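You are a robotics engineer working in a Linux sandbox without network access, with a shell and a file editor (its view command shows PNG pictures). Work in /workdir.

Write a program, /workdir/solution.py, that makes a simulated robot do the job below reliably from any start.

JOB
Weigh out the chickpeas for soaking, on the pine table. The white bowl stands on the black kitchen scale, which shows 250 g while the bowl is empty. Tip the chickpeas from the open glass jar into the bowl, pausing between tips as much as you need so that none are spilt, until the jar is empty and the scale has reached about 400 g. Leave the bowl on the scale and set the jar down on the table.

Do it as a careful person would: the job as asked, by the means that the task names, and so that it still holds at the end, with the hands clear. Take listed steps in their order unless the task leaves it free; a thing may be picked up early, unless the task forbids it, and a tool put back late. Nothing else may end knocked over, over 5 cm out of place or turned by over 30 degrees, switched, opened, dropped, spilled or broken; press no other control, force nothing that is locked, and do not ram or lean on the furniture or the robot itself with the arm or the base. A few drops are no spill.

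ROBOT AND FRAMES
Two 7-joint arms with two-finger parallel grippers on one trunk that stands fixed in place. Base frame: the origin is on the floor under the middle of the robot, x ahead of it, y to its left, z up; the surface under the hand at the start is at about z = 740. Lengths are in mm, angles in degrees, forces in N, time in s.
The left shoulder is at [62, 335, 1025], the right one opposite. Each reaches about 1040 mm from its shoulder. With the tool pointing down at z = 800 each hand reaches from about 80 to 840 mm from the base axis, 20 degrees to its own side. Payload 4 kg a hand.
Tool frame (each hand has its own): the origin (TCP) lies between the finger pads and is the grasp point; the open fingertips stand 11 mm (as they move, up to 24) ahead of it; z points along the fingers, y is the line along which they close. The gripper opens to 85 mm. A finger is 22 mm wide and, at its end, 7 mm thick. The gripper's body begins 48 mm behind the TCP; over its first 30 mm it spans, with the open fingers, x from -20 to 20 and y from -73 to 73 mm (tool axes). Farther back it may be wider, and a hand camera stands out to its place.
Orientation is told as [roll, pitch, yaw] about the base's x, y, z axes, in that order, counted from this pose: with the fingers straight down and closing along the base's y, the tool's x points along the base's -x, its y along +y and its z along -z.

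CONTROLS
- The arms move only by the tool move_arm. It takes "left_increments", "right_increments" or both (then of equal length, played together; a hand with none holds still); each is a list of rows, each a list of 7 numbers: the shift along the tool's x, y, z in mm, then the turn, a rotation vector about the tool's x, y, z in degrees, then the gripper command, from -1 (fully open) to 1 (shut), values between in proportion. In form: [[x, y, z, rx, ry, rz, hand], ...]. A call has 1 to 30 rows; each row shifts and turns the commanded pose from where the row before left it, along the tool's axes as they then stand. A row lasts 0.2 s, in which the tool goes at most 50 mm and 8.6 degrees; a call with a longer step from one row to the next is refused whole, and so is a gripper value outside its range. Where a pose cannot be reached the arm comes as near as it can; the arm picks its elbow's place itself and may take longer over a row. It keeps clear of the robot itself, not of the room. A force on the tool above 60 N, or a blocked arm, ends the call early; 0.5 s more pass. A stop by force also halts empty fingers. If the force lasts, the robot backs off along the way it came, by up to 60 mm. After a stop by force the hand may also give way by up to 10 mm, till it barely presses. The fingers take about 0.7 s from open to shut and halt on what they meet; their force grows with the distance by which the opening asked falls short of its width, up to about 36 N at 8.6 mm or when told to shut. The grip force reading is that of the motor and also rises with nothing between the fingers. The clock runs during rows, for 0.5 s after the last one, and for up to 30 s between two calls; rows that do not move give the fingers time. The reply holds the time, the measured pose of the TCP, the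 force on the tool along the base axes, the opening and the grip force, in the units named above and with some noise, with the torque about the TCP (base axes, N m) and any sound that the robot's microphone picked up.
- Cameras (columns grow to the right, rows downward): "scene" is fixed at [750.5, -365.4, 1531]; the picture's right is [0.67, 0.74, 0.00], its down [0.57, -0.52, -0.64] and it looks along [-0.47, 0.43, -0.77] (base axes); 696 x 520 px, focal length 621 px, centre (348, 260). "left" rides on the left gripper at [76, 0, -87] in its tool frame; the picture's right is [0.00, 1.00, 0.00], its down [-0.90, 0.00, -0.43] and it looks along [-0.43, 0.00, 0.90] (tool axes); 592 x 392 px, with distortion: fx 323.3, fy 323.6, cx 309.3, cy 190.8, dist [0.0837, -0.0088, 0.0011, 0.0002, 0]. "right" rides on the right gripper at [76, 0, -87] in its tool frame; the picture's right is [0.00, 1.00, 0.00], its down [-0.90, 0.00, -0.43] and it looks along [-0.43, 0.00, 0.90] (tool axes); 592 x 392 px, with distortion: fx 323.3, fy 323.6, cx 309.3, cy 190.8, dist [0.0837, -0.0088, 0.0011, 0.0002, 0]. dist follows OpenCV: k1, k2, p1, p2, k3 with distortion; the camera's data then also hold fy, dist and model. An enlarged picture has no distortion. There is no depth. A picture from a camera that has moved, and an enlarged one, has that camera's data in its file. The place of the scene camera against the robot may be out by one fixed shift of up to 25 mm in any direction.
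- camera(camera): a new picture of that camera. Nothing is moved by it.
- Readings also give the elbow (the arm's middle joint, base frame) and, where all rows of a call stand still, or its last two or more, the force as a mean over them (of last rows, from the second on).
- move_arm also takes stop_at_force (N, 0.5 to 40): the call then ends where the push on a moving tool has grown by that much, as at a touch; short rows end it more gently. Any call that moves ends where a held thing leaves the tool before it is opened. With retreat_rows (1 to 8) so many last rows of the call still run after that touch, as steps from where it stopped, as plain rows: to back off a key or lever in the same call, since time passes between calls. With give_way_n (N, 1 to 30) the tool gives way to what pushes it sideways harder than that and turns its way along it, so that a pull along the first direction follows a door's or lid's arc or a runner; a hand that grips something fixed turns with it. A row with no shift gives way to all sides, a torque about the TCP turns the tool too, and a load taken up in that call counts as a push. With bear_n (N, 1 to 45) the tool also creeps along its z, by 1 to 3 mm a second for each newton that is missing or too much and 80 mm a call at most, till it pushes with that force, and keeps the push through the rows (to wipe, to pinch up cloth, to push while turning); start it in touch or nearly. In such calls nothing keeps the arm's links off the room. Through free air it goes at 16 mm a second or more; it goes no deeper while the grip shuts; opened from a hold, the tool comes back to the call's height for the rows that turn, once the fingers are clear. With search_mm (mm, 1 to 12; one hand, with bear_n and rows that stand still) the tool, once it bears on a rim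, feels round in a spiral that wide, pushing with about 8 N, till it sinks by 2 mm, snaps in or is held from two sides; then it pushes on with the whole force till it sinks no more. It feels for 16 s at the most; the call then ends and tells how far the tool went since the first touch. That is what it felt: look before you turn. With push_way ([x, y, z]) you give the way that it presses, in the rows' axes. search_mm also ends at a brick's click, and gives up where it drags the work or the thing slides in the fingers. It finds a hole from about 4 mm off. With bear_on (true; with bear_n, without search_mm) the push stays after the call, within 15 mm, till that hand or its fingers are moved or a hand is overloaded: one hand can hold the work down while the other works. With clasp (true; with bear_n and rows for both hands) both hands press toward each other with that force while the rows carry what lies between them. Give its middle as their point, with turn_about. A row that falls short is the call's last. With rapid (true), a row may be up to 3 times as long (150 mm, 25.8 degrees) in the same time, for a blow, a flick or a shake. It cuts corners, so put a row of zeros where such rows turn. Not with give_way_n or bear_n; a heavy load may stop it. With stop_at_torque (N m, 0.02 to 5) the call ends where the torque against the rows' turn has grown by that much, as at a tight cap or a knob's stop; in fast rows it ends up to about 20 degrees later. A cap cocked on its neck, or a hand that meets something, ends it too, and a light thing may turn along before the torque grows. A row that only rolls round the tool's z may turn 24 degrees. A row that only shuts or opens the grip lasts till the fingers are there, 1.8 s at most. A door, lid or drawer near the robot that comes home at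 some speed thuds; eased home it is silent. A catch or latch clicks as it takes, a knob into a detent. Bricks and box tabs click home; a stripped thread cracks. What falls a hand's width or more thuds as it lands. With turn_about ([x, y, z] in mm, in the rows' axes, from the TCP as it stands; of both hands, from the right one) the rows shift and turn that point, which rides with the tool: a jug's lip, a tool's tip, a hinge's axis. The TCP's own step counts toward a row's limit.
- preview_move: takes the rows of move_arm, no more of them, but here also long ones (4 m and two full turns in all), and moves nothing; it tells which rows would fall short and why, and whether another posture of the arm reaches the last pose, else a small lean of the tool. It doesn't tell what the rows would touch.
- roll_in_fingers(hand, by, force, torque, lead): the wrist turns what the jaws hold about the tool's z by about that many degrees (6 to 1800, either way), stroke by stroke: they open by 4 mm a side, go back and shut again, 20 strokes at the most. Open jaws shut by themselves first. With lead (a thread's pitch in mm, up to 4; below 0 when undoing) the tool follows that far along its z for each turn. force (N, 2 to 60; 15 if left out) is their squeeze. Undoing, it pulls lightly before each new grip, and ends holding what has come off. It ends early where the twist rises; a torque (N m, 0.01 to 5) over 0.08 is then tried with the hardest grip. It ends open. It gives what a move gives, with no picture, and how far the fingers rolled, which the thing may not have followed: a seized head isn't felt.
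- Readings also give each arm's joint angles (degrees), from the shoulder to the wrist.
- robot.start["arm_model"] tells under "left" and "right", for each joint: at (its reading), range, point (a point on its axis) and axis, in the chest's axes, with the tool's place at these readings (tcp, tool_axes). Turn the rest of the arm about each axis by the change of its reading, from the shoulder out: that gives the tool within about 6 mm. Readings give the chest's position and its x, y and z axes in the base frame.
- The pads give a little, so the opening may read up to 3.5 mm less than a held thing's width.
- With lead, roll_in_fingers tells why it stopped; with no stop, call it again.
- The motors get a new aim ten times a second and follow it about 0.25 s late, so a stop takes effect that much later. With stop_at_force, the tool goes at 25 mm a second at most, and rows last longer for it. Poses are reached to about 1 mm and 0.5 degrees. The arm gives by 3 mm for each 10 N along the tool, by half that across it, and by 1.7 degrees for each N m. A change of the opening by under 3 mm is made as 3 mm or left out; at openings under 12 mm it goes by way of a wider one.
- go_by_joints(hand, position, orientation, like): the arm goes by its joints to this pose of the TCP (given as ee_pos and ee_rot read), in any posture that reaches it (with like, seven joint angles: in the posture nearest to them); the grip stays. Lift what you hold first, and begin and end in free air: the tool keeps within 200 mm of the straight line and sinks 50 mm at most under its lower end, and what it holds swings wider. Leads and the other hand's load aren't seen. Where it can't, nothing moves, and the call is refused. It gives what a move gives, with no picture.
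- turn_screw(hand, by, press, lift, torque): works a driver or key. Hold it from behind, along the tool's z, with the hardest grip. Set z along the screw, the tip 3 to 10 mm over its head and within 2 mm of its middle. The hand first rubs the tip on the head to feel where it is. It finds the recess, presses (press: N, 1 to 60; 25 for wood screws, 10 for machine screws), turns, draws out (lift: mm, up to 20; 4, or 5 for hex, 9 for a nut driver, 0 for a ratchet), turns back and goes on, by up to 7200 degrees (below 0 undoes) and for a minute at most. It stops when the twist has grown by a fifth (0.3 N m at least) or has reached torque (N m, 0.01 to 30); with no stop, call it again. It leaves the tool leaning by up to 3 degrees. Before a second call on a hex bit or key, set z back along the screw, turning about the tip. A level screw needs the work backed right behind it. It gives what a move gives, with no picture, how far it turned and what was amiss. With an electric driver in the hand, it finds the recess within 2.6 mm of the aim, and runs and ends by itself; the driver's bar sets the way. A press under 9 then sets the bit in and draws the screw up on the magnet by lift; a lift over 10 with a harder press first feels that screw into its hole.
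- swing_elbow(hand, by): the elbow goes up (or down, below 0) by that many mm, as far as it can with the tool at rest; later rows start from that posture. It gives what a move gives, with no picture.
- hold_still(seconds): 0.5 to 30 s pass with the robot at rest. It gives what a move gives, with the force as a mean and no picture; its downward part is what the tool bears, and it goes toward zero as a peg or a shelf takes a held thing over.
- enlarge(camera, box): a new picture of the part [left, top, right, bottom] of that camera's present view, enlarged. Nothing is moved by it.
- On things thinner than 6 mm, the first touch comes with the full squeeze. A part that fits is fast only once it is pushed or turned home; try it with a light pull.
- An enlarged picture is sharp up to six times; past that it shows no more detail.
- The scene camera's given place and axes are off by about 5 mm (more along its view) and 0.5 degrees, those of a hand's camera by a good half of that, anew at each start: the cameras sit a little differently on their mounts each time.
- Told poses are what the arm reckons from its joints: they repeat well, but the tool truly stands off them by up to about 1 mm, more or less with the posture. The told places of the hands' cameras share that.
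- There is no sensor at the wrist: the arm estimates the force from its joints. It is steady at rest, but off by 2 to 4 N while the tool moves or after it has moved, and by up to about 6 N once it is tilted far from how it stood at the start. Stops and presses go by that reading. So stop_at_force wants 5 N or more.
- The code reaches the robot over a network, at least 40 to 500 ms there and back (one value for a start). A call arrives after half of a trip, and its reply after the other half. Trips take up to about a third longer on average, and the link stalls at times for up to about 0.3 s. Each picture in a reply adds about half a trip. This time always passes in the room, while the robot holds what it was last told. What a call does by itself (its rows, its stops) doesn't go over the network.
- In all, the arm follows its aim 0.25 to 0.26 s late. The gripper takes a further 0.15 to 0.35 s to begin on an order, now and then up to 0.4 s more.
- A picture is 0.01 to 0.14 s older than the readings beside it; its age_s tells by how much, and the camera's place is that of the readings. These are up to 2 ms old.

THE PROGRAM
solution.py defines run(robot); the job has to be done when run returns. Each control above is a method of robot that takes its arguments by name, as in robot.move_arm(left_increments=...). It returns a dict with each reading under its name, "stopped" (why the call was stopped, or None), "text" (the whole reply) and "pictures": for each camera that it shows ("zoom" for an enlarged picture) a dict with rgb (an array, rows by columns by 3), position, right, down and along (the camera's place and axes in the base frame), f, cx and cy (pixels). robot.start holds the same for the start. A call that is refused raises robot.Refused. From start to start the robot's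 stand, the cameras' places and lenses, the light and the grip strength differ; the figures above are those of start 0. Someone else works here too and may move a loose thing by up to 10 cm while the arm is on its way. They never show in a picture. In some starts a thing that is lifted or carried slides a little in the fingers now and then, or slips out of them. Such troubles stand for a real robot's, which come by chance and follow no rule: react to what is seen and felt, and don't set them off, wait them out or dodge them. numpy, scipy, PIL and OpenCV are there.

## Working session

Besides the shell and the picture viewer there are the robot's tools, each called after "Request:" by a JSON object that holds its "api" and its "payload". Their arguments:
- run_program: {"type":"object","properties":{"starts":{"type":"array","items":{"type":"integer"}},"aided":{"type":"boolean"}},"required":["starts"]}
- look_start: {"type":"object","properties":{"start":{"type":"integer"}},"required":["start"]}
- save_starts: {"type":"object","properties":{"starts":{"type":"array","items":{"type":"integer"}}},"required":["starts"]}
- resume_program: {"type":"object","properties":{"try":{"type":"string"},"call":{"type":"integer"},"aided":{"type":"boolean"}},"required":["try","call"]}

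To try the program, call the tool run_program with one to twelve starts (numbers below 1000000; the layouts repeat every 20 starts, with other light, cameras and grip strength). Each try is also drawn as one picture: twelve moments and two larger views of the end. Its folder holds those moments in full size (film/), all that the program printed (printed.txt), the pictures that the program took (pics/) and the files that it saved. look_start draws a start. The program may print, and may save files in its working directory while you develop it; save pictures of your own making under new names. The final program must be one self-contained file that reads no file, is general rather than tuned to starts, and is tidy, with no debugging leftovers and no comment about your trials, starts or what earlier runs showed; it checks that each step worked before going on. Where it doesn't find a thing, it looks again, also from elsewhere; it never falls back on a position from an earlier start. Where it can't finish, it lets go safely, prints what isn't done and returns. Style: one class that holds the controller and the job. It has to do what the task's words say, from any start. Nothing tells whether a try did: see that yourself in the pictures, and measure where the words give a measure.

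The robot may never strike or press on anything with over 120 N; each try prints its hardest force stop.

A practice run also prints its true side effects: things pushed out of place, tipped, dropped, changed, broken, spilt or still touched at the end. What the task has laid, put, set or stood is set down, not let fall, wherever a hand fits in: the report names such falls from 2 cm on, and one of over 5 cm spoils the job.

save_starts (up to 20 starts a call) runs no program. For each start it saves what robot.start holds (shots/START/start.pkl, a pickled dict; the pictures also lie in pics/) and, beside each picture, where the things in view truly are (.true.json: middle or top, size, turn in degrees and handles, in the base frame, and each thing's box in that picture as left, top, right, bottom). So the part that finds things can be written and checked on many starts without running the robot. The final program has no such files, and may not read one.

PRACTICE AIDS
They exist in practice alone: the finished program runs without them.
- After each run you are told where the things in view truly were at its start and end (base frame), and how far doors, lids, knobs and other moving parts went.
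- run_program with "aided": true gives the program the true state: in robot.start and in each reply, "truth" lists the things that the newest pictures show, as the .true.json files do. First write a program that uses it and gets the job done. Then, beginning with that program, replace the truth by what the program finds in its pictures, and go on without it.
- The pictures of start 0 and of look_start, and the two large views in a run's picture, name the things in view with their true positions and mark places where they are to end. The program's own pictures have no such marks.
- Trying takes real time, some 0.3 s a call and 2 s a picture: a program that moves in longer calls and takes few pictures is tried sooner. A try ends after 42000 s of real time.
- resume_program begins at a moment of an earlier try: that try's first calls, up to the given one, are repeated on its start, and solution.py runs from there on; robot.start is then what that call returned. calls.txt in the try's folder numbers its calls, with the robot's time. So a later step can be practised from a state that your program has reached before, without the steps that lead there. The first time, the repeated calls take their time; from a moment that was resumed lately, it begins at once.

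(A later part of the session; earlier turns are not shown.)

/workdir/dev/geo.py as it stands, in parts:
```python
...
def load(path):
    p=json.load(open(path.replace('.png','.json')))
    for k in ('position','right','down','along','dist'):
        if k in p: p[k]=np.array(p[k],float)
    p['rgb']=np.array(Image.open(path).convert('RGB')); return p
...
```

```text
tilt125 55.9 None [549.6  89.8 881.7] gap 79.2 19.8 F [4.1, -3.4, -1.2] jar [553.0, 92.0, 880.0] 125 inhand [3. 0. 3.] bowl [548.0, 150.0, 781.0] []
tilt130 58.2 None [548.3  95.5 885.3] gap 79.2 20.4 F [4.1, -2.8, -2.3] jar [552.0, 97.0, 883.0] 129 inhand [ 3. -0.  4.] bowl [548.0, 150.0, 781.0] []
tilt135 60.8 None [548.8 102.6 887.7] gap 79.2 20.2 F [3.1, -2.1, -0.8] jar [553.0, 104.0, 885.0] 135 inhand [ 3. -0.  4.] bowl [548.0, 150.0, 781.0] []
tilt140 63.4 None [547.4 109.9 889.3] gap 79.2 20.0 F [3.7, -2.8, -2.2] jar [551.0, 111.0, 887.0] 140 inhand [ 3. -0.  3.] bowl [548.0, 150.0, 781.0] []
tilt145 65.7 None [546.9 116.5 891. ] gap 79.2 20.0 F [3.2, -1.1, -1.7] jar [551.0, 118.0, 889.0] 145 inhand [3. 1. 4.] bowl [548.0, 150.0, 781.0] []
tilt150 68.1 None [546.5 123.  892.5] gap 79.2 19.6 F [4.1, -3.1, -0.4] jar [550.0, 124.0, 890.0] 150 inhand [3. 0. 3.] bowl [548.0, 150.0, 781.0] []
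back100 71.3 None [552.7  60.9 864.2] gap 79.2 19.3 F [3.9, -2.2, -1.7] jar [556.0, 64.0, 863.0] 100 inhand [3. 0. 3.] bowl [548.0, 150.0, 781.0] []
back50 74.1 None [555.2  25.4 861. ] gap 79.2 19.7 F [3.8, -1.0, -0.1] jar [559.0, 28.0, 862.0] 50 inhand [3. 0. 4.] bowl [548.0, 150.0, 781.0] []
back0 76.8 None [556.   13.6 810. ] gap 79.2 19.9 F [4.5, -2.0, -1.3] jar [560.0, 15.0, 813.0] 1 inhand [ 4. -0.  4.] bowl [548.0, 150.0, 781.0] []
home 78.8 None [525.8 -60.2 816.2] gap 78.8 18.6 F [5.2, -1.0, -0.6] jar [529.0, -60.0, 816.0] 1 inhand [ 0. -0.  3.] bowl [548.0, 150.0, 781.0] []
down 82.7 stopped in row 9 (left hand): the force on the tool changed by as much as was asked; the commanded pose now lies on the row's line, as far along as the tool got [526.7 -60.3 804.9] gap 78.8 18.6 F [3.6, -0.3, 1.0] jar [530.0, -60.0, 804.0] 1 inhand [-0. -0.  3.] bowl [548.0, 150.0, 781.0] ["stopped in row 9 (left hand): the force on the tool changed by as much as was asked; the commanded pose now lies on the row's line, as far along as the tool got"]
open 84.8 None [526.7 -60.3 804.8] gap 85.2 0.0 F [3.3, -0.5, 1.3] jar [530.0, -60.0, 804.0] 0 inhand [-0. -0.  3.] bowl [548.0, 150.0, 781.0] []
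out 87.4 None [436.2 -59.9 805. ] gap 85.2 0.1 F [4.4, -2.4, 0.6] jar [530.0, -60.0, 804.0] 0 inhand [12.  0. 93.] bowl [548.0, 150.0, 781.0] []

start 5: the program ran to its end; ended at 79 s after 49 calls; force stops 0; side effects: none; picture: runs/005_start5/film.png
truly, at the start (base frame, mm): chickpea jar middle [530.0, -110.0, 804.0], turned -90.0 degrees; bowl middle [548.0, 100.0, 781.0], turned -90.0 degrees; kitchen scale tare button middle [444.0, 45.0, 759.0], slid to -0.0 (shut 0.0, open 2.0); kitchen scale middle [530.0, 100.0, 749.0], turned -90.0 degrees
truly, at the end (base frame, mm): chickpea jar middle [532.0, -111.0, 804.0], turned -84.0 degrees; bowl middle [548.0, 100.0, 781.0], turned -90.0 degrees; kitchen scale tare button middle [444.0, 45.0, 759.0], slid to -0.0 (shut 0.0, open 2.0); kitchen scale middle [530.0, 100.0, 749.0], turned -90.0 degrees; lid middle [800.0, -170.0, 747.0], turned -90.0 degrees; pine chair middle [583.0, -177.0, 471.0], turned 179.0 degrees
truly, parts that move: kitchen scale tare button slides from 0 (shut) to 2 (open) mm: -0 at the start, -0 to -0 on the way, -0 at the end
 F [0.6, 3.7, -6.6] jar [555.0, 34.0, 870.0] 115 inhand [9. 0. 3.] bowl [548.0, 100.0, 781.0] []
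tilt120 47.4 None [550.5  32.5 879. ] gap 78.9 30.3 F [1.3, 3.8, -6.0] jar [554.0, 39.0, 874.0] 119 inhand [ 8. -0.  3.] bowl [548.0, 100.0, 781.0] []
tilt125 49.9 None [550.3  38.4 881.7] gap 78.9 30.7 F [2.0, 2.7, -5.3] jar [554.0, 45.0, 876.0] 125 inhand [ 9. -0.  3.] bowl [548.0, 100.0, 781.0] []
tilt130 52.1 None [549.8  45.  885.7] gap 78.9 30.5 F [2.2, 2.7, -6.4] jar [553.0, 51.0, 880.0] 130 inhand [8. 0. 3.] bowl [548.0, 100.0, 781.0] []
tilt135 54.5 None [549.2  51.8 887.2] gap 78.9 30.5 F [0.2, 3.4, -5.6] jar [553.0, 57.0, 881.0] 134 inhand [ 8. -0.  3.] bowl [548.0, 100.0, 781.0] []
tilt140 56.9 None [548.1  59.  890.3] gap 78.9 30.5 F [0.7, 3.5, -6.9] jar [552.0, 64.0, 884.0] 140 inhand [8. 0. 3.] bowl [548.0, 100.0, 781.0] []
tilt145 59.1 None [547.9  65.6 891.9] gap 78.9 30.8 F [1.5, 3.1, -5.4] jar [552.0, 70.0, 885.0] 145 inhand [9. 0. 3.] bowl [548.0, 100.0, 781.0] []
tilt150 61.2 None [547.1  72.4 892.6] gap 78.9 30.0 F [1.3, 3.1, -6.0] jar [551.0, 76.0, 885.0] 149 inhand [ 9. -0.  3.] bowl [548.0, 100.0, 781.0] []
back100 64.0 None [552.2  10.8 864.1] gap 78.9 30.8 F [1.4, 3.1, -6.0] jar [556.0, 19.0, 862.0] 100 inhand [9. 0. 3.] bowl [548.0, 100.0, 781.0] []
back50 66.5 None [555.9 -24.6 859.8] gap 78.9 30.5 F [0.8, 2.6, -5.6] jar [560.0, -17.0, 864.0] 50 inhand [ 9. -0.  4.] bowl [548.0, 100.0, 781.0] []
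back0 69.1 None [556.3 -37.4 809.3] gap 78.9 30.5 F [0.7, 2.8, -6.8] jar [561.0, -36.0, 818.0] 2 inhand [9. 0. 4.] bowl [548.0, 100.0, 781.0] []
home 70.6 None [ 526.1 -109.3  816.4] gap 78.9 30.2 F [0.4, 3.5, -5.6] jar [530.0, -110.0, 825.0] 1 inhand [9. 1. 3.] bowl [548.0, 100.0, 781.0] []
down 74.5 stopped in row 14 (left hand): the force on the tool changed by as much as was asked; the commanded pose now lies on the row's line, as far along as the tool got [ 526.8 -110.6  796.1] gap 78.9 30.7 F [1.3, 2.8, -3.8] jar [531.0, -111.0, 805.0] 1 inhand [9. 0. 3.] bowl [548.0, 100.0, 781.0] ["stopped in row 14 (left hand): the force on the tool changed by as much as was asked; the commanded pose now lies on the row's line, as far along as the tool got"]
open 76.5 None [ 526.7 -110.5  796. ] gap 85.1 0.1 F [1.2, 2.7, -3.8] jar [532.0, -111.0, 804.0] 0 inhand [9. 0. 4.] bowl [548.0, 100.0, 781.0] []
out 78.9 None [ 436.6 -110.9  796.4] gap 85.1 0.0 F [1.0, 2.8, -3.0] jar [532.0, -111.0, 804.0] 0 inhand [21.  0. 93.] bowl [548.0, 100.0, 781.0] []

start 6: the program ran to its end; ended at 89 s after 49 calls; force stops 0; side effects: none; picture: runs/005_start6/film.png
truly, at the start (base frame, mm): chickpea jar middle [530.0, -160.0, 804.0], turned -90.0 degrees; bowl middle [548.0, 50.0, 781.0], turned -90.0 degrees; kitchen scale tare button middle [444.0, -5.0, 759.0], slid to -0.0 (shut 0.0, open 2.0); kitchen scale middle [530.0, 50.0, 749.0], turned -90.0 degrees
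truly, at the end (base frame, mm): chickpea jar middle [528.0, -161.0, 804.0], turned -82.0 degrees; bowl middle [548.0, 50.0, 781.0], turned -90.0 degrees; kitchen scale tare button middle [444.0, -5.0, 759.0], slid to -0.0 (shut 0.0, open 2.0); kitchen scale middle [530.0, 50.0, 749.0], turned -90.0 degrees; lid middle [800.0, -220.0, 747.0], turned -90.0 degrees; pine chair middle [583.0, -227.0, 471.0], turned 179.0 degrees
truly, parts that move: kitchen scale tare button slides from 0 (shut) to 2 (open) mm: -0 at the start, -0 to -0 on the way, -0 at the end
33.5 F [2.4, -1.8, -1.3] jar [554.0, -17.0, 872.0] 115 inhand [7. 0. 3.] bowl [548.0, 50.0, 781.0] []
tilt120 52.9 None [550.2 -17.4 878.8] gap 79.2 33.5 F [1.7, -1.5, -1.3] jar [554.0, -11.0, 875.0] 120 inhand [8. 1. 3.] bowl [548.0, 50.0, 781.0] []
tilt125 55.6 None [549.3 -11.8 882.6] gap 79.2 33.7 F [2.8, -2.6, 0.6] jar [553.0, -6.0, 878.0] 125 inhand [8. 0. 3.] bowl [548.0, 50.0, 781.0] []
tilt130 58.1 None [549.1  -4.4 885.7] gap 79.2 34.1 F [2.4, -1.7, -1.0] jar [553.0, 1.0, 880.0] 130 inhand [ 8. -0.  3.] bowl [548.0, 50.0, 781.0] []
tilt135 60.5 None [548.4   2.1 888.8] gap 79.2 33.7 F [0.2, -1.3, -1.7] jar [552.0, 7.0, 883.0] 135 inhand [ 8. -0.  3.] bowl [548.0, 50.0, 781.0] []
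tilt140 63.0 None [547.9   9.6 890.4] gap 79.2 33.8 F [1.3, -1.1, -1.4] jar [551.0, 14.0, 884.0] 140 inhand [ 8. -0.  3.] bowl [548.0, 50.0, 781.0] []
tilt145 65.4 None [546.1  16.4 892.5] gap 79.2 33.4 F [4.4, -2.2, -0.2] jar [550.0, 20.0, 886.0] 145 inhand [ 8. -0.  3.] bowl [548.0, 50.0, 781.0] []
tilt150 68.0 None [547.8  22.7 892.2] gap 79.2 33.8 F [2.9, -1.5, -0.9] jar [551.0, 26.0, 886.0] 150 inhand [7. 0. 2.] bowl [548.0, 50.0, 781.0] []
back100 71.1 None [550.8 -39.3 865. ] gap 78.7 33.2 F [1.3, -1.1, 0.2] jar [553.0, -30.0, 863.0] 100 inhand [10.  0.  2.] bowl [548.0, 50.0, 781.0] []
back50 73.8 None [555.7 -75.2 860.9] gap 78.7 32.8 F [2.8, -1.6, 0.5] jar [558.0, -68.0, 866.0] 50 inhand [9. 0. 2.] bowl [548.0, 50.0, 781.0] []
back0 76.6 None [555.6 -87.5 808.7] gap 78.5 30.4 F [2.0, -1.8, 0.3] jar [558.0, -87.0, 817.0] 0 inhand [9. 0. 1.] bowl [548.0, 50.0, 781.0] []
home 78.5 None [ 526.4 -160.4  816.7] gap 78.5 30.9 F [3.3, -1.5, 0.8] jar [529.0, -160.0, 825.0] 0 inhand [ 9. -0.  1.] bowl [548.0, 50.0, 781.0] []
down 83.2 stopped in row 14 (left hand): the force on the tool changed by as much as was asked; the commanded pose now lies on the row's line, as far along as the tool got [ 525.7 -160.6  795.5] gap 78.5 30.5 F [0.9, -2.4, 1.8] jar [528.0, -161.0, 804.0] 0 inhand [9. 0. 1.] bowl [548.0, 50.0, 781.0] ["stopped in row 14 (left hand): the force on the tool changed by as much as was asked; the commanded pose now lies on the row's line, as far along as the tool got"]
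open 85.6 None [ 525.7 -160.6  795.4] gap 85.2 0.0 F [0.9, -2.5, 1.1] jar [528.0, -161.0, 804.0] 0 inhand [9. 0. 1.] bowl [548.0, 50.0, 781.0] []
out 88.1 None [ 434.6 -160.1  795.6] gap 85.2 0.1 F [2.2, -3.0, 2.9] jar [528.0, -161.0, 804.0] 0 inhand [21.  1. 91.] bowl [548.0, 50.0, 781.0] []

start 7: the program ran to its end; ended at 77 s after 49 calls; force stops 0; side effects: none; picture: runs/005_start7/film.png
truly, at the start (base frame, mm): chickpea jar middle [530.0, -60.0, 804.0], turned -90.0 degrees; bowl middle [548.0, 150.0, 781.0], turned -90.0 degrees; kitchen scale tare button middle [444.0, 95.0, 759.0], slid to -0.0 (shut 0.0, open 2.0); kitchen scale middle [530.0, 150.0, 749.0], turned -90.0 degrees
truly, at the end (base frame, mm): chickpea jar middle [531.0, -60.0, 804.0], turned -90.0 degrees; bowl middle [548.0, 150.0, 781.0], turned -90.0 degrees; kitchen scale tare button middle [444.0, 95.0, 759.0], slid to -0.0 (shut 0.0, open 2.0); kitchen scale middle [530.0, 150.0, 749.0], turned -90.0 degrees; lid middle [800.0, -120.0, 747.0], turned -90.0 degrees; pine chair middle [583.0, -127.0, 471.0], turned 179.0 degrees
truly, parts that move: kitchen scale tare button slides from 0 (shut) to 2 (open) mm: -0 at the start, -0 to -0 on the way, -0 at the end
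5] jar [554.0, 84.0, 870.0] 115 inhand [ 8. -0.  4.] bowl [548.0, 150.0, 781.0] []
tilt120 45.8 None [550.6  83.3 879. ] gap 79.0 32.0 F [-0.5, 0.1, -2.9] jar [554.0, 89.0, 874.0] 120 inhand [ 8. -1.  3.] bowl [548.0, 150.0, 781.0] []
tilt125 48.2 None [549.1  89.  882.6] gap 79.0 32.3 F [-0.3, 1.2, -3.9] jar [553.0, 95.0, 877.0] 125 inhand [ 8. -0.  3.] bowl [548.0, 150.0, 781.0] []
tilt130 50.6 None [548.4  95.7 885.6] gap 79.0 31.8 F [-0.5, 1.2, -3.6] jar [552.0, 101.0, 880.0] 130 inhand [ 8. -0.  3.] bowl [548.0, 150.0, 781.0] []
tilt135 52.7 None [548.4 102.9 887.7] gap 79.0 32.3 F [-0.9, 1.0, -2.6] jar [552.0, 108.0, 881.0] 135 inhand [ 9. -1.  3.] bowl [548.0, 150.0, 781.0] []
tilt140 55.1 None [546.8 109.6 889.9] gap 79.0 32.0 F [1.0, 0.1, -3.4] jar [551.0, 114.0, 883.0] 140 inhand [ 8. -0.  4.] bowl [548.0, 150.0, 781.0] []
tilt145 57.4 None [547.7 117.4 892.3] gap 79.0 32.5 F [2.0, 1.2, -2.9] jar [552.0, 121.0, 885.0] 145 inhand [ 8. -1.  4.] bowl [548.0, 150.0, 781.0] []
tilt150 59.6 None [545.3 123.1 892.2] gap 79.0 32.5 F [1.2, 0.8, -3.6] jar [549.0, 126.0, 885.0] 150 inhand [ 8. -1.  3.] bowl [548.0, 150.0, 781.0] []
back100 62.2 None [551.6  61.8 865.3] gap 79.0 32.1 F [0.7, 0.1, -1.2] jar [555.0, 69.0, 863.0] 100 inhand [ 8. -0.  3.] bowl [548.0, 150.0, 781.0] []
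back50 64.8 None [555.8  24.3 860.5] gap 79.0 32.4 F [0.0, 0.3, -3.8] jar [559.0, 31.0, 864.0] 50 inhand [ 8. -1.  3.] bowl [548.0, 150.0, 781.0] []
back0 67.4 None [555.8  12.3 809.6] gap 79.0 32.1 F [2.2, 0.5, -2.7] jar [560.0, 14.0, 816.0] 0 inhand [ 7. -0.  4.] bowl [548.0, 150.0, 781.0] []
home 68.8 None [525.4 -60.6 817.5] gap 79.0 32.0 F [0.2, 0.7, -2.5] jar [530.0, -61.0, 824.0] 0 inhand [7. 0. 4.] bowl [548.0, 150.0, 781.0] []
down 72.4 stopped in row 14 (left hand): the force on the tool changed by as much as was asked; the commanded pose now lies on the row's line, as far along as the tool got [526.1 -60.2 797.6] gap 79.0 32.1 F [-0.7, 1.3, -0.5] jar [531.0, -60.0, 804.0] 0 inhand [ 7. -0.  4.] bowl [548.0, 150.0, 781.0] ["stopped in row 14 (left hand): the force on the tool changed by as much as was asked; the commanded pose now lies on the row's line, as far along as the tool got"]
open 74.3 None [526.1 -60.2 797.7] gap 85.2 0.1 F [-0.5, 1.1, -1.2] jar [531.0, -60.0, 804.0] 0 inhand [ 7. -0.  4.] bowl [548.0, 150.0, 781.0] []
out 76.7 None [435.4 -60.4 798. ] gap 85.2 0.0 F [1.2, -0.3, 0.4] jar [531.0, -60.0, 804.0] 0 inhand [20.  0. 94.] bowl [548.0, 150.0, 781.0] []

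start 8: the program ran to its end; ended at 89 s after 49 calls; force stops 0; side effects: none; picture: runs/005_start8/film.png
truly, at the start (base frame, mm): chickpea jar middle [530.0, -110.0, 804.0], turned -90.0 degrees; bowl middle [548.0, 100.0, 781.0], turned -90.0 degrees; kitchen scale tare button middle [444.0, 45.0, 759.0], slid to -0.0 (shut 0.0, open 2.0); kitchen scale middle [530.0, 100.0, 749.0], turned -90.0 degrees
truly, at the end (base frame, mm): chickpea jar middle [529.0, -110.0, 804.0], turned -97.0 degrees; bowl middle [548.0, 100.0, 781.0], turned -90.0 degrees; kitchen scale tare button middle [444.0, 45.0, 759.0], slid to -0.0 (shut 0.0, open 2.0); kitchen scale middle [530.0, 100.0, 749.0], turned -90.0 degrees; lid middle [800.0, -170.0, 747.0], turned -90.0 degrees; pine chair middle [583.0, -177.0, 471.0], turned 179.0 degrees
truly, parts that move: kitchen scale tare button slides from 0 (shut) to 2 (open) mm: -0 at the start, -0 to -0 on the way, -0 at the end
0.0] 115 inhand [ 9. -1.  4.] bowl [548.0, 100.0, 781.0] []
tilt120 53.3 None [549.2  31.9 880.2] gap 79.2 31.8 F [-0.7, 1.4, -5.5] jar [553.0, 39.0, 874.0] 121 inhand [10. -1.  3.] bowl [548.0, 100.0, 781.0] []
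tilt125 56.0 None [549.3  39.7 882.3] gap 78.7 31.0 F [0.5, 0.0, -4.9] jar [552.0, 48.0, 874.0] 125 inhand [12. -1.  2.] bowl [548.0, 100.0, 781.0] []
tilt130 58.6 None [548.5  45.2 886.7] gap 78.7 31.2 F [-1.4, 1.3, -5.0] jar [551.0, 53.0, 878.0] 130 inhand [12. -1.  2.] bowl [548.0, 100.0, 781.0] []
tilt135 61.1 None [546.9  52.2 888.9] gap 78.7 30.8 F [-3.9, 1.2, -3.2] jar [550.0, 60.0, 880.0] 135 inhand [12. -0.  2.] bowl [548.0, 100.0, 781.0] []
tilt140 63.5 None [547.7  60.  891.5] gap 78.7 31.4 F [-1.6, 1.3, -3.5] jar [551.0, 67.0, 881.0] 140 inhand [13. -1.  2.] bowl [548.0, 100.0, 781.0] []
tilt145 66.1 None [546.4  66.  891.8] gap 78.7 31.2 F [-0.9, 2.0, -3.4] jar [549.0, 72.0, 881.0] 145 inhand [12. -1.  2.] bowl [548.0, 100.0, 781.0] []
tilt150 68.7 None [545.4  73.6 893.5] gap 78.7 31.2 F [-1.0, 1.8, -4.5] jar [549.0, 78.0, 882.0] 150 inhand [12. -1.  3.] bowl [548.0, 100.0, 781.0] []
back100 71.8 None [551.4  10.4 865.7] gap 78.7 30.2 F [-1.5, 0.7, -2.0] jar [554.0, 21.0, 862.0] 100 inhand [11. -1.  2.] bowl [548.0, 100.0, 781.0] []
back50 74.6 None [554.4 -26.3 861.3] gap 78.7 30.3 F [-2.2, 1.7, -1.3] jar [557.0, -17.0, 867.0] 50 inhand [11. -1.  2.] bowl [548.0, 100.0, 781.0] []
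back0 77.4 None [556.1 -38.2 808.4] gap 78.7 30.8 F [-4.1, 1.3, -1.7] jar [559.0, -37.0, 818.0] 0 inhand [10. -0.  2.] bowl [548.0, 100.0, 781.0] []
home 79.4 None [ 525.3 -109.6  816.4] gap 78.4 30.3 F [-0.8, 2.5, -4.9] jar [528.0, -110.0, 826.0] 0 inhand [10.  0.  1.] bowl [548.0, 100.0, 781.0] []
down 84.2 stopped in row 14 (left hand): the force on the tool changed by as much as was asked; the commanded pose now lies on the row's line, as far along as the tool got [ 525.7 -109.8  794.2] gap 78.4 29.3 F [-2.0, 1.2, -0.7] jar [529.0, -110.0, 804.0] 0 inhand [10.  0.  2.] bowl [548.0, 100.0, 781.0] ["stopped in row 14 (left hand): the force on the tool changed by as much as was asked; the commanded pose now lies on the row's line, as far along as the tool got"]
open 86.3 None [ 525.8 -109.8  794.2] gap 85.1 0.0 F [-1.6, 0.7, -1.5] jar [529.0, -110.0, 804.0] 0 inhand [10.  0.  2.] bowl [548.0, 100.0, 781.0] []
out 88.9 None [ 435.9 -109.7  794.4] gap 85.1 0.0 F [-0.2, 1.7, -4.2] jar [529.0, -110.0, 804.0] 0 inhand [22.  0. 91.] bowl [548.0, 100.0, 781.0] []

start 9: the program ran to its end; ended at 78 s after 49 calls; force stops 0; side effects: none; picture: runs/005_start9/film.png
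truly, at the start (base frame, mm): chickpea jar middle [530.0, -160.0, 804.0], turned -90.0 degrees; bowl middle [548.0, 50.0, 781.0], turned -90.0 degrees; kitchen scale middle [530.0, 50.0, 749.0], turned -90.0 degrees; kitchen scale tare button middle [444.0, -5.0, 759.0], slid to -0.0 (shut 0.0, open 2.0)
truly, at the end (base frame, mm): chickpea jar middle [531.0, -160.0, 804.0], turned -90.0 degrees; bowl middle [548.0, 50.0, 781.0], turned -90.0 degrees; kitchen scale tare button middle [444.0, -5.0, 759.0], slid to -0.0 (shut 0.0, open 2.0); kitchen scale middle [530.0, 50.0, 749.0], turned -90.0 degrees; lid middle [800.0, -220.0, 747.0], turned -90.0 degrees; pine chair middle [583.0, -227.0, 471.0], turned 179.0 degrees
truly, parts that move: kitchen scale tare button slides from 0 (shut) to 2 (open) mm: -0 at the start, -0 to -0 on the way, -0 at the end
2.3] jar [553.0, -17.0, 870.0] 115 inhand [ 7. -1.  3.] bowl [548.0, 50.0, 781.0] []
tilt120 46.3 None [548.6 -17.3 879.4] gap 79.2 20.4 F [-0.1, -1.8, -2.9] jar [553.0, -11.0, 875.0] 120 inhand [8. 0. 4.] bowl [548.0, 50.0, 781.0] []
tilt125 48.6 None [549.1 -11.4 881.7] gap 79.2 20.9 F [-1.0, -1.2, -2.7] jar [553.0, -6.0, 877.0] 125 inhand [ 7. -0.  3.] bowl [548.0, 50.0, 781.0] []
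tilt130 51.0 None [547.9  -3.9 885.6] gap 79.2 21.0 F [-1.9, -0.9, -0.7] jar [552.0, 1.0, 880.0] 130 inhand [ 8. -0.  4.] bowl [548.0, 50.0, 781.0] []
tilt135 53.3 None [547.2   2.3 887.8] gap 79.2 20.7 F [-2.9, -1.8, -2.8] jar [552.0, 7.0, 882.0] 135 inhand [8. 0. 4.] bowl [548.0, 50.0, 781.0] []
tilt140 55.5 None [547.    9.2 890.8] gap 79.2 21.1 F [-3.1, -1.1, -3.1] jar [551.0, 13.0, 885.0] 140 inhand [ 7. -0.  4.] bowl [548.0, 50.0, 781.0] []
tilt145 57.9 None [546.1  15.8 891.9] gap 79.2 20.8 F [-0.8, 1.1, -2.8] jar [550.0, 19.0, 886.0] 145 inhand [ 7. -0.  3.] bowl [548.0, 50.0, 781.0] []
tilt150 60.3 None [545.2  23.3 892. ] gap 79.2 20.5 F [-0.4, 0.4, -3.9] jar [550.0, 26.0, 885.0] 150 inhand [ 8. -0.  4.] bowl [548.0, 50.0, 781.0] []
back100 62.9 None [551.1 -39.9 865.4] gap 79.2 20.6 F [-1.9, 1.2, -3.0] jar [555.0, -33.0, 863.0] 100 inhand [ 7. -0.  4.] bowl [548.0, 50.0, 781.0] []
back50 65.5 None [553.7 -74.7 860.4] gap 79.2 20.2 F [0.4, 0.2, -3.7] jar [558.0, -69.0, 864.0] 50 inhand [7. 0. 4.] bowl [548.0, 50.0, 781.0] []
back0 68.1 None [555.6 -88.2 808.7] gap 79.2 21.1 F [-0.1, 0.3, -3.0] jar [560.0, -87.0, 815.0] 0 inhand [7. 0. 4.] bowl [548.0, 50.0, 781.0] []
home 69.5 None [ 526.1 -160.   817.1] gap 79.2 20.9 F [-0.4, 0.3, -1.6] jar [531.0, -160.0, 824.0] 0 inhand [ 8. -0.  4.] bowl [548.0, 50.0, 781.0] []
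down 73.2 stopped in row 14 (left hand): the force on the tool changed by as much as was asked; the commanded pose now lies on the row's line, as far along as the tool got [ 526.  -159.4  797.4] gap 79.2 20.5 F [-2.7, -0.4, -1.2] jar [531.0, -160.0, 804.0] 0 inhand [7. 1. 4.] bowl [548.0, 50.0, 781.0] ["stopped in row 14 (left hand): the force on the tool changed by as much as was asked; the commanded pose now lies on the row's line, as far along as the tool got"]
open 75.2 None [ 526.  -159.4  797.4] gap 85.2 0.0 F [-2.9, -0.2, -0.9] jar [531.0, -160.0, 804.0] 0 inhand [7. 1. 4.] bowl [548.0, 50.0, 781.0] []
out 77.6 None [ 435.2 -160.   797.3] gap 85.2 0.0 F [-3.2, 0.6, -0.3] jar [531.0, -160.0, 804.0] 0 inhand [20.  1. 94.] bowl [548.0, 50.0, 781.0] []

start 10: the program ran to its end; ended at 84 s after 49 calls; force stops 0; side effects: spilled 4 ml or g; something was spilt; picture: runs/005_start10/film.png
truly, at the start (base frame, mm): chickpea jar middle [530.0, -60.0, 804.0], turned -90.0 degrees; bowl middle [548.0, 150.0, 781.0], turned -90.0 degrees; kitchen scale tare button middle [444.0, 95.0, 759.0], slid to -0.0 (shut 0.0, open 2.0)
truly, at the end (base frame, mm): chickpea jar middle [531.0, -59.0, 804.0], turned -80.0 degrees; bowl middle [548.0, 150.0, 781.0], turned -90.0 degrees; kitchen scale tare button middle [444.0, 95.0, 759.0], slid to -0.0 (shut 0.0, open 2.0); kitchen scale middle [530.0, 150.0, 749.0], turned -90.0 degrees; lid middle [800.0, -120.0, 747.0], turned -90.0 degrees; pine chair middle [583.0, -127.0, 471.0], turned 179.0 degrees
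truly, parts that move: kitchen scale tare button slides from 0 (shut) to 2 (open) mm: -0 at the start, -0 to -0 on the way, -0 at the end
8 34.4 F [-1.9, 3.3, -2.1] jar [553.0, 81.0, 873.0] 114 inhand [5. 1. 3.] bowl [548.0, 150.0, 781.0] []
tilt120 50.6 None [549.3  83.2 879.2] gap 78.8 34.3 F [-2.1, 3.6, -2.4] jar [553.0, 87.0, 877.0] 120 inhand [5. 1. 3.] bowl [548.0, 150.0, 781.0] []
tilt125 53.2 None [548.4  89.9 882.1] gap 78.8 34.8 F [-1.7, 2.8, -1.8] jar [552.0, 93.0, 880.0] 124 inhand [4. 1. 3.] bowl [548.0, 150.0, 781.0] []
tilt130 55.7 None [548.3  95.9 886.2] gap 78.0 32.1 F [-3.8, 1.0, -1.6] jar [551.0, 100.0, 884.0] 129 inhand [5. 1. 2.] bowl [548.0, 150.0, 781.0] []
tilt135 58.1 None [546.8 103.3 887.9] gap 78.0 32.3 F [-2.8, 1.3, -0.5] jar [550.0, 107.0, 885.0] 135 inhand [5. 1. 3.] bowl [548.0, 150.0, 781.0] []
tilt140 60.4 None [546.8 110.2 890.2] gap 78.0 32.1 F [-2.3, 2.5, -1.5] jar [550.0, 113.0, 887.0] 140 inhand [4. 1. 3.] bowl [548.0, 150.0, 781.0] []
tilt145 62.7 None [545.9 116.9 891.7] gap 78.0 32.0 F [-3.0, 3.0, -1.2] jar [549.0, 120.0, 888.0] 145 inhand [5. 1. 3.] bowl [548.0, 150.0, 781.0] []
tilt150 65.2 None [546.3 123.5 892.4] gap 78.0 32.5 F [-2.3, 3.4, -1.3] jar [549.0, 126.0, 889.0] 149 inhand [4. 1. 2.] bowl [548.0, 150.0, 781.0] []
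back100 68.2 None [550.9  61.1 866. ] gap 78.0 31.5 F [-0.7, 1.4, -1.5] jar [554.0, 66.0, 865.0] 100 inhand [5. 1. 3.] bowl [548.0, 150.0, 781.0] []
back50 70.9 None [554.   25.7 861. ] gap 78.0 31.5 F [-1.9, 3.3, -1.3] jar [557.0, 30.0, 864.0] 50 inhand [5. 0. 3.] bowl [548.0, 150.0, 781.0] []
back0 73.5 None [555.   11.9 809.6] gap 78.0 31.4 F [-2.1, 2.4, 1.2] jar [558.0, 14.0, 815.0] 1 inhand [ 6. -1.  3.] bowl [548.0, 150.0, 781.0] []
home 75.3 None [526.  -60.1 817. ] gap 78.0 31.9 F [-1.5, 3.7, -0.3] jar [529.0, -59.0, 822.0] 1 inhand [ 5. -1.  2.] bowl [548.0, 150.0, 781.0] []
down 79.4 stopped in row 13 (left hand): the force on the tool changed by as much as was asked; the commanded pose now lies on the row's line, as far along as the tool got [526.8 -60.2 799.3] gap 78.0 32.0 F [-2.6, 3.1, 2.7] jar [530.0, -59.0, 804.0] 1 inhand [ 5. -1.  3.] bowl [548.0, 150.0, 781.0] ["stopped in row 13 (left hand): the force on the tool changed by as much as was asked; the commanded pose now lies on the row's line, as far along as the tool got"]
open 81.5 None [526.9 -60.1 799.1] gap 85.0 0.1 F [-1.9, 2.3, 2.0] jar [531.0, -59.0, 804.0] 0 inhand [ 5. -1.  3.] bowl [548.0, 150.0, 781.0] []
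out 84.0 None [436.7 -60.4 800. ] gap 85.0 0.1 F [0.4, 1.1, 1.9] jar [531.0, -59.0, 804.0] 0 inhand [17. -1. 93.] bowl [548.0, 150.0, 781.0] []

start 11: the program ran to its end; ended at 99 s after 49 calls; force stops 0; side effects: none; picture: runs/005_start11/film.png
truly, at the start (base frame, mm): chickpea jar middle [530.0, -110.0, 804.0], turned -90.0 degrees; bowl middle [548.0, 100.0, 781.0], turned -90.0 degrees; kitchen scale tare button middle [444.0, 45.0, 759.0], slid to -0.0 (shut 0.0, open 2.0); kitchen scale middle [530.0, 100.0, 749.0], turned -90.0 degrees
truly, at the end (base frame, mm): chickpea jar middle [531.0, -111.0, 804.0], turned -90.0 degrees; bowl middle [548.0, 100.0, 781.0], turned -90.0 degrees; kitchen scale tare button middle [444.0, 45.0, 759.0], slid to -0.0 (shut 0.0, open 2.0); kitchen scale middle [530.0, 100.0, 749.0], turned -90.0 degrees; lid middle [800.0, -170.0, 747.0], turned -90.0 degrees; pine chair middle [583.0, -177.0, 471.0], turned 179.0 degrees
truly, parts that move: kitchen scale tare button slides from 0 (shut) to 2 (open) mm: -0 at the start, -0 to -0 on the way, -0 at the end
, -6.4] jar [554.0, 32.0, 871.0] 115 inhand [ 7. -0.  4.] bowl [548.0, 100.0, 781.0] []
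tilt120 59.2 None [549.1  32.3 877.6] gap 79.1 39.1 F [0.0, 2.8, -4.9] jar [553.0, 37.0, 874.0] 120 inhand [ 6. -0.  4.] bowl [548.0, 100.0, 781.0] []
tilt125 62.4 None [549.   39.  881.8] gap 79.1 39.1 F [-0.2, 2.5, -5.8] jar [553.0, 44.0, 878.0] 125 inhand [7. 0. 4.] bowl [548.0, 100.0, 781.0] []
tilt130 65.2 None [548.2  45.2 884.8] gap 79.1 39.4 F [-1.2, 2.3, -7.2] jar [552.0, 49.0, 881.0] 130 inhand [6. 0. 3.] bowl [548.0, 100.0, 781.0] []
tilt135 67.9 None [548.1  52.2 887.6] gap 79.1 38.9 F [-2.6, 2.2, -4.6] jar [552.0, 56.0, 883.0] 135 inhand [6. 0. 3.] bowl [548.0, 100.0, 781.0] []
tilt140 70.4 None [547.4  59.6 889.4] gap 79.1 38.9 F [-1.1, 1.8, -6.1] jar [552.0, 63.0, 884.0] 140 inhand [ 7. -0.  4.] bowl [548.0, 100.0, 781.0] []
tilt145 73.0 None [546.8  65.6 891.6] gap 79.1 39.8 F [-0.7, 2.8, -5.9] jar [551.0, 69.0, 886.0] 145 inhand [7. 0. 4.] bowl [548.0, 100.0, 781.0] []
tilt150 75.7 None [545.9  72.8 891. ] gap 79.1 39.1 F [-2.1, 2.4, -6.5] jar [550.0, 75.0, 886.0] 150 inhand [ 6. -0.  4.] bowl [548.0, 100.0, 781.0] []
back100 79.2 None [550.9  11.  864.4] gap 79.1 38.9 F [-1.0, 3.9, -3.6] jar [555.0, 17.0, 863.0] 100 inhand [6. 1. 4.] bowl [548.0, 100.0, 781.0] []
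back50 82.1 None [555.8 -24.2 860.7] gap 79.1 39.6 F [-0.7, 5.2, -5.4] jar [560.0, -19.0, 864.0] 50 inhand [6. 0. 4.] bowl [548.0, 100.0, 781.0] []
back0 85.0 None [555.1 -37.3 809.6] gap 79.1 39.9 F [-1.6, 3.3, -3.9] jar [559.0, -36.0, 816.0] 0 inhand [ 7. -0.  3.] bowl [548.0, 100.0, 781.0] []
home 87.6 None [ 525.7 -109.8  817.6] gap 79.1 38.9 F [0.0, 4.2, -4.1] jar [530.0, -110.0, 824.0] 0 inhand [7. 0. 3.] bowl [548.0, 100.0, 781.0] []
down 93.0 stopped in row 13 (left hand): the force on the tool changed by as much as was asked; the commanded pose now lies on the row's line, as far along as the tool got [ 527.  -110.2  797.5] gap 79.1 39.3 F [-1.7, 4.1, -1.8] jar [531.0, -111.0, 804.0] 0 inhand [7. 1. 3.] bowl [548.0, 100.0, 781.0] ["stopped in row 13 (left hand): the force on the tool changed by as much as was asked; the commanded pose now lies on the row's line, as far along as the tool got"]
open 95.3 None [ 527.  -110.2  797.6] gap 85.3 0.0 F [-1.8, 4.1, -1.6] jar [531.0, -111.0, 804.0] 0 inhand [7. 1. 3.] bowl [548.0, 100.0, 781.0] []
out 98.0 None [ 437.1 -110.2  797.9] gap 85.3 0.0 F [-3.5, 1.5, -2.0] jar [531.0, -111.0, 804.0] 0 inhand [19.  1. 92.] bowl [548.0, 100.0, 781.0] []

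start 12: the program ran to its end; ended at 77 s after 49 calls; force stops 0; side effects: spilled 4 ml or g; something was spilt; picture: runs/005_start12/film.png
truly, at the start (base frame, mm): chickpea jar middle [530.0, -160.0, 804.0], turned -90.0 degrees; bowl middle [548.0, 50.0, 781.0], turned -90.0 degrees; kitchen scale tare button middle [444.0, -5.0, 759.0], slid to -0.0 (shut 0.0, open 2.0); kitchen scale middle [530.0, 50.0, 749.0], turned -90.0 degrees
truly, at the end (base frame, mm): chickpea jar middle [527.0, -160.0, 804.0], turned -88.0 degrees; bowl middle [548.0, 50.0, 781.0], turned -90.0 degrees; kitchen scale tare button middle [444.0, -5.0, 759.0], slid to -0.0 (shut 0.0, open 2.0); kitchen scale middle [530.0, 50.0, 749.0], turned -90.0 degrees; lid middle [800.0, -220.0, 747.0], turned -90.0 degrees; pine chair middle [583.0, -227.0, 471.0], turned 179.0 degrees
truly, parts that move: kitchen scale tare button slides from 0 (shut) to 2 (open) mm: -0 at the start, -0 to -0 on the way, -0 at the end
-6.1] jar [553.0, -28.0, 877.0] 115 inhand [-5.  1.  2.] bowl [548.0, 50.0, 781.0] []
tilt120 46.8 None [550.3 -17.4 878.6] gap 79.2 31.9 F [0.7, 1.0, -4.9] jar [552.0, -22.0, 881.0] 120 inhand [-5.  0.  2.] bowl [548.0, 50.0, 781.0] []
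tilt125 49.3 None [549.1 -11.6 882.7] gap 79.2 31.8 F [0.2, 1.3, -4.6] jar [551.0, -16.0, 886.0] 125 inhand [-5.  0.  2.] bowl [548.0, 50.0, 781.0] []
tilt130 51.5 None [549.9  -4.6 884.7] gap 79.2 32.5 F [2.2, 0.8, -3.6] jar [551.0, -9.0, 888.0] 130 inhand [-5. -0.  2.] bowl [548.0, 50.0, 781.0] []
tilt135 53.7 None [548.9   2.1 887.9] gap 79.2 32.4 F [1.0, 1.6, -4.6] jar [550.0, -2.0, 892.0] 135 inhand [-6.  0.  2.] bowl [548.0, 50.0, 781.0] []
tilt140 56.1 None [548.    9.2 890.5] gap 79.2 32.3 F [1.3, 1.1, -3.3] jar [549.0, 6.0, 895.0] 139 inhand [-5.  1.  1.] bowl [548.0, 50.0, 781.0] []
tilt145 58.4 None [547.1  16.2 892. ] gap 79.2 32.1 F [2.4, 0.7, -3.8] jar [548.0, 13.0, 896.0] 145 inhand [-5. -0.  1.] bowl [548.0, 50.0, 781.0] []
tilt150 60.6 None [547.2  22.3 892.3] gap 79.2 32.5 F [2.0, 1.5, -4.4] jar [549.0, 19.0, 897.0] 150 inhand [-6. -0.  2.] bowl [548.0, 50.0, 781.0] []
back100 63.3 None [552.3 -39.5 864.7] gap 79.2 32.3 F [-0.3, 0.9, -4.8] jar [554.0, -45.0, 866.0] 100 inhand [-6.  1.  2.] bowl [548.0, 50.0, 781.0] []
back50 65.9 None [556.  -74.5 859.4] gap 79.2 32.4 F [0.9, 0.4, -4.2] jar [557.0, -78.0, 856.0] 50 inhand [-5. -0.  1.] bowl [548.0, 50.0, 781.0] []
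back0 68.4 None [556.3 -87.1 809.8] gap 79.2 31.8 F [0.6, 1.0, -5.7] jar [557.0, -87.0, 805.0] 0 inhand [-5.  0.  1.] bowl [548.0, 50.0, 781.0] []
home 69.9 None [ 526.4 -160.3  817.2] gap 79.2 32.1 F [1.1, 1.5, -4.2] jar [527.0, -160.0, 812.0] 0 inhand [-5. -0.  1.] bowl [548.0, 50.0, 781.0] []
down 72.4 stopped in row 8 (left hand): the force on the tool changed by as much as was asked; the commanded pose now lies on the row's line, as far along as the tool got [ 525.8 -160.   808.9] gap 79.2 32.0 F [2.2, 0.6, -2.0] jar [527.0, -160.0, 804.0] 0 inhand [-5. -0.  2.] bowl [548.0, 50.0, 781.0] ["stopped in row 8 (left hand): the force on the tool changed by as much as was asked; the commanded pose now lies on the row's line, as far along as the tool got"]
open 74.2 None [ 525.9 -159.9  809.2] gap 85.0 0.1 F [1.0, 0.5, -2.0] jar [527.0, -160.0, 804.0] 0 inhand [-5.  0.  2.] bowl [548.0, 50.0, 781.0] []
out 76.5 None [ 435.6 -160.   809.3] gap 85.0 0.1 F [0.6, 1.4, -2.9] jar [527.0, -160.0, 804.0] 0 inhand [ 8.  0. 91.] bowl [548.0, 50.0, 781.0] []
```

```bash
cd /workdir; for s in 3 4 8 10 12; do echo "start $s"; grep -v stopped runs/005_start$s/printed.txt | sed -E 's/^([a-z0-9]+) ([0-9.]+) .*gap ([0-9.]+) .*\] ([0-9]+) inhand (\[[^]]*\]).*/\1:\3\5/' | tr -d '.' | sed -E 's/ +/ /g' | sed -n '8,24p' | tr '\n' ' '; echo; done; grep -h "^near" runs/005_start*/printed.txt | sed -E 's/.*jar (\[[^]]*\]).*/\1/' | tr '\n' ' '
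python3 - <<'EOF'
import pickle,cv2,numpy as np
ims=[]
for s in range(1,13):
    L=dict(pickle.load(open(f'runs/005_start{s}/log.pkl','rb')))
    ims.append(cv2.resize(L['disp1']['pictures']['zoom']['rgb'],(240,160),interpolation=cv2.INTER_AREA))
a=np.vstack([np.hstack(ims[i:i+6]) for i in (0,6)])
ims=[]
for s in (10,12):
    L=dict(pickle.load(open(f'runs/005_start{s}/log.pkl','rb')))
    ims.append(cv2.resize(L['endhover']['pictures']['right']['rgb'][40:280,230:590],(720,480)))
cv2.imwrite('/tmp/a.png',np.vstack([a,np.hstack(ims)])[...,::-1])
EOF
```

```text
start 3
shut:792[7 0 3] lift:792[7 0 4] tilt0:792[-5 1 2] tilt30:788[-6 1 2] tilt60:788[-6 -1 2] tilt90:788[-6 0 3] tilt100:788[-6 0 3] tilt105:788[-6 -0 3] tilt110:788[-6 -1 3] tilt115:788[-6 0 2] tilt120:788[-7 -0 2] tilt125:788[-6 -0 3] tilt130:788[-6 -0 3] tilt135:788[-6 0 3] tilt140:788[-6 -0 3] tilt145:788[-6 0 3] tilt150:788[-6 -0 3] 
start 4
shut:792[7 0 3] lift:792[ 7 -0 3] tilt0:792[6 0 3] tilt30:792[7 0 3] tilt60:792[ 3 -0 4] tilt90:792[3 0 3] tilt100:792[3 0 3] tilt105:792[3 0 3] tilt110:792[ 3 -0 4] tilt115:792[3 1 3] tilt120:792[2 0 4] tilt125:792[3 0 3] tilt130:792[ 3 -0 4] tilt135:792[ 3 -0 4] tilt140:792[ 3 -0 3] tilt145:792[3 1 4] tilt150:792[3 0 3] 
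start 8
shut:792[ 8 -0 3] lift:792[7 1 4] tilt0:792[7 0 4] tilt30:792[ 8 -1 3] tilt60:792[ 8 -1 3] tilt90:792[ 8 -1 3] tilt100:792[ 9 -1 4] tilt105:792[ 9 -1 3] tilt110:792[10 -1 3] tilt115:792[ 9 -1 4] tilt120:792[10 -1 3] tilt125:787[12 -1 2] tilt130:787[12 -1 2] tilt135:787[12 -0 2] tilt140:787[13 -1 2] tilt145:787[12 -1 2] tilt150:787[12 -1 3] 
start 10
shut:792[ 7 -1 4] lift:792[ 7 -0 4] tilt0:792[ 6 -0 4] tilt30:792[ 7 -0 4] tilt60:788[5 1 4] tilt90:788[5 0 4] tilt100:788[5 0 3] tilt105:788[5 1 3] tilt110:788[4 1 3] tilt115:788[5 1 3] tilt120:788[5 1 3] tilt125:788[4 1 3] tilt130:780[5 1 2] tilt135:780[5 1 3] tilt140:780[4 1 3] tilt145:780[5 1 3] tilt150:780[4 1 2] 
start 12
shut:792[7 0 3] lift:792[7 0 3] tilt0:792[-5 0 2] tilt30:792[-5 0 2] tilt60:792[-5 -0 2] tilt90:792[-5 0 1] tilt100:792[-6 -0 2] tilt105:792[-5 0 2] tilt110:792[-5 0 2] tilt115:792[-5 1 2] tilt120:792[-5 0 2] tilt125:792[-5 0 2] tilt130:792[-5 -0 2] tilt135:792[-6 0 2] tilt140:792[-5 1 1] tilt145:792[-5 -0 1] tilt150:792[-6 -0 2] 
[530.0, -60.0, 804.0] [530.0, -60.0, 804.0] [530.0, -110.0, 804.0] [530.0, -160.0, 804.0] [530.0, -110.0, 804.0] [530.0, -160.0, 804.0] [530.0, -60.0, 804.0] [530.0, -110.0, 804.0] [530.0, -160.0, 804.0] [530.0, -60.0, 804.0] [530.0, -110.0, 804.0] [530.0, -160.0, 804.0] 
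```

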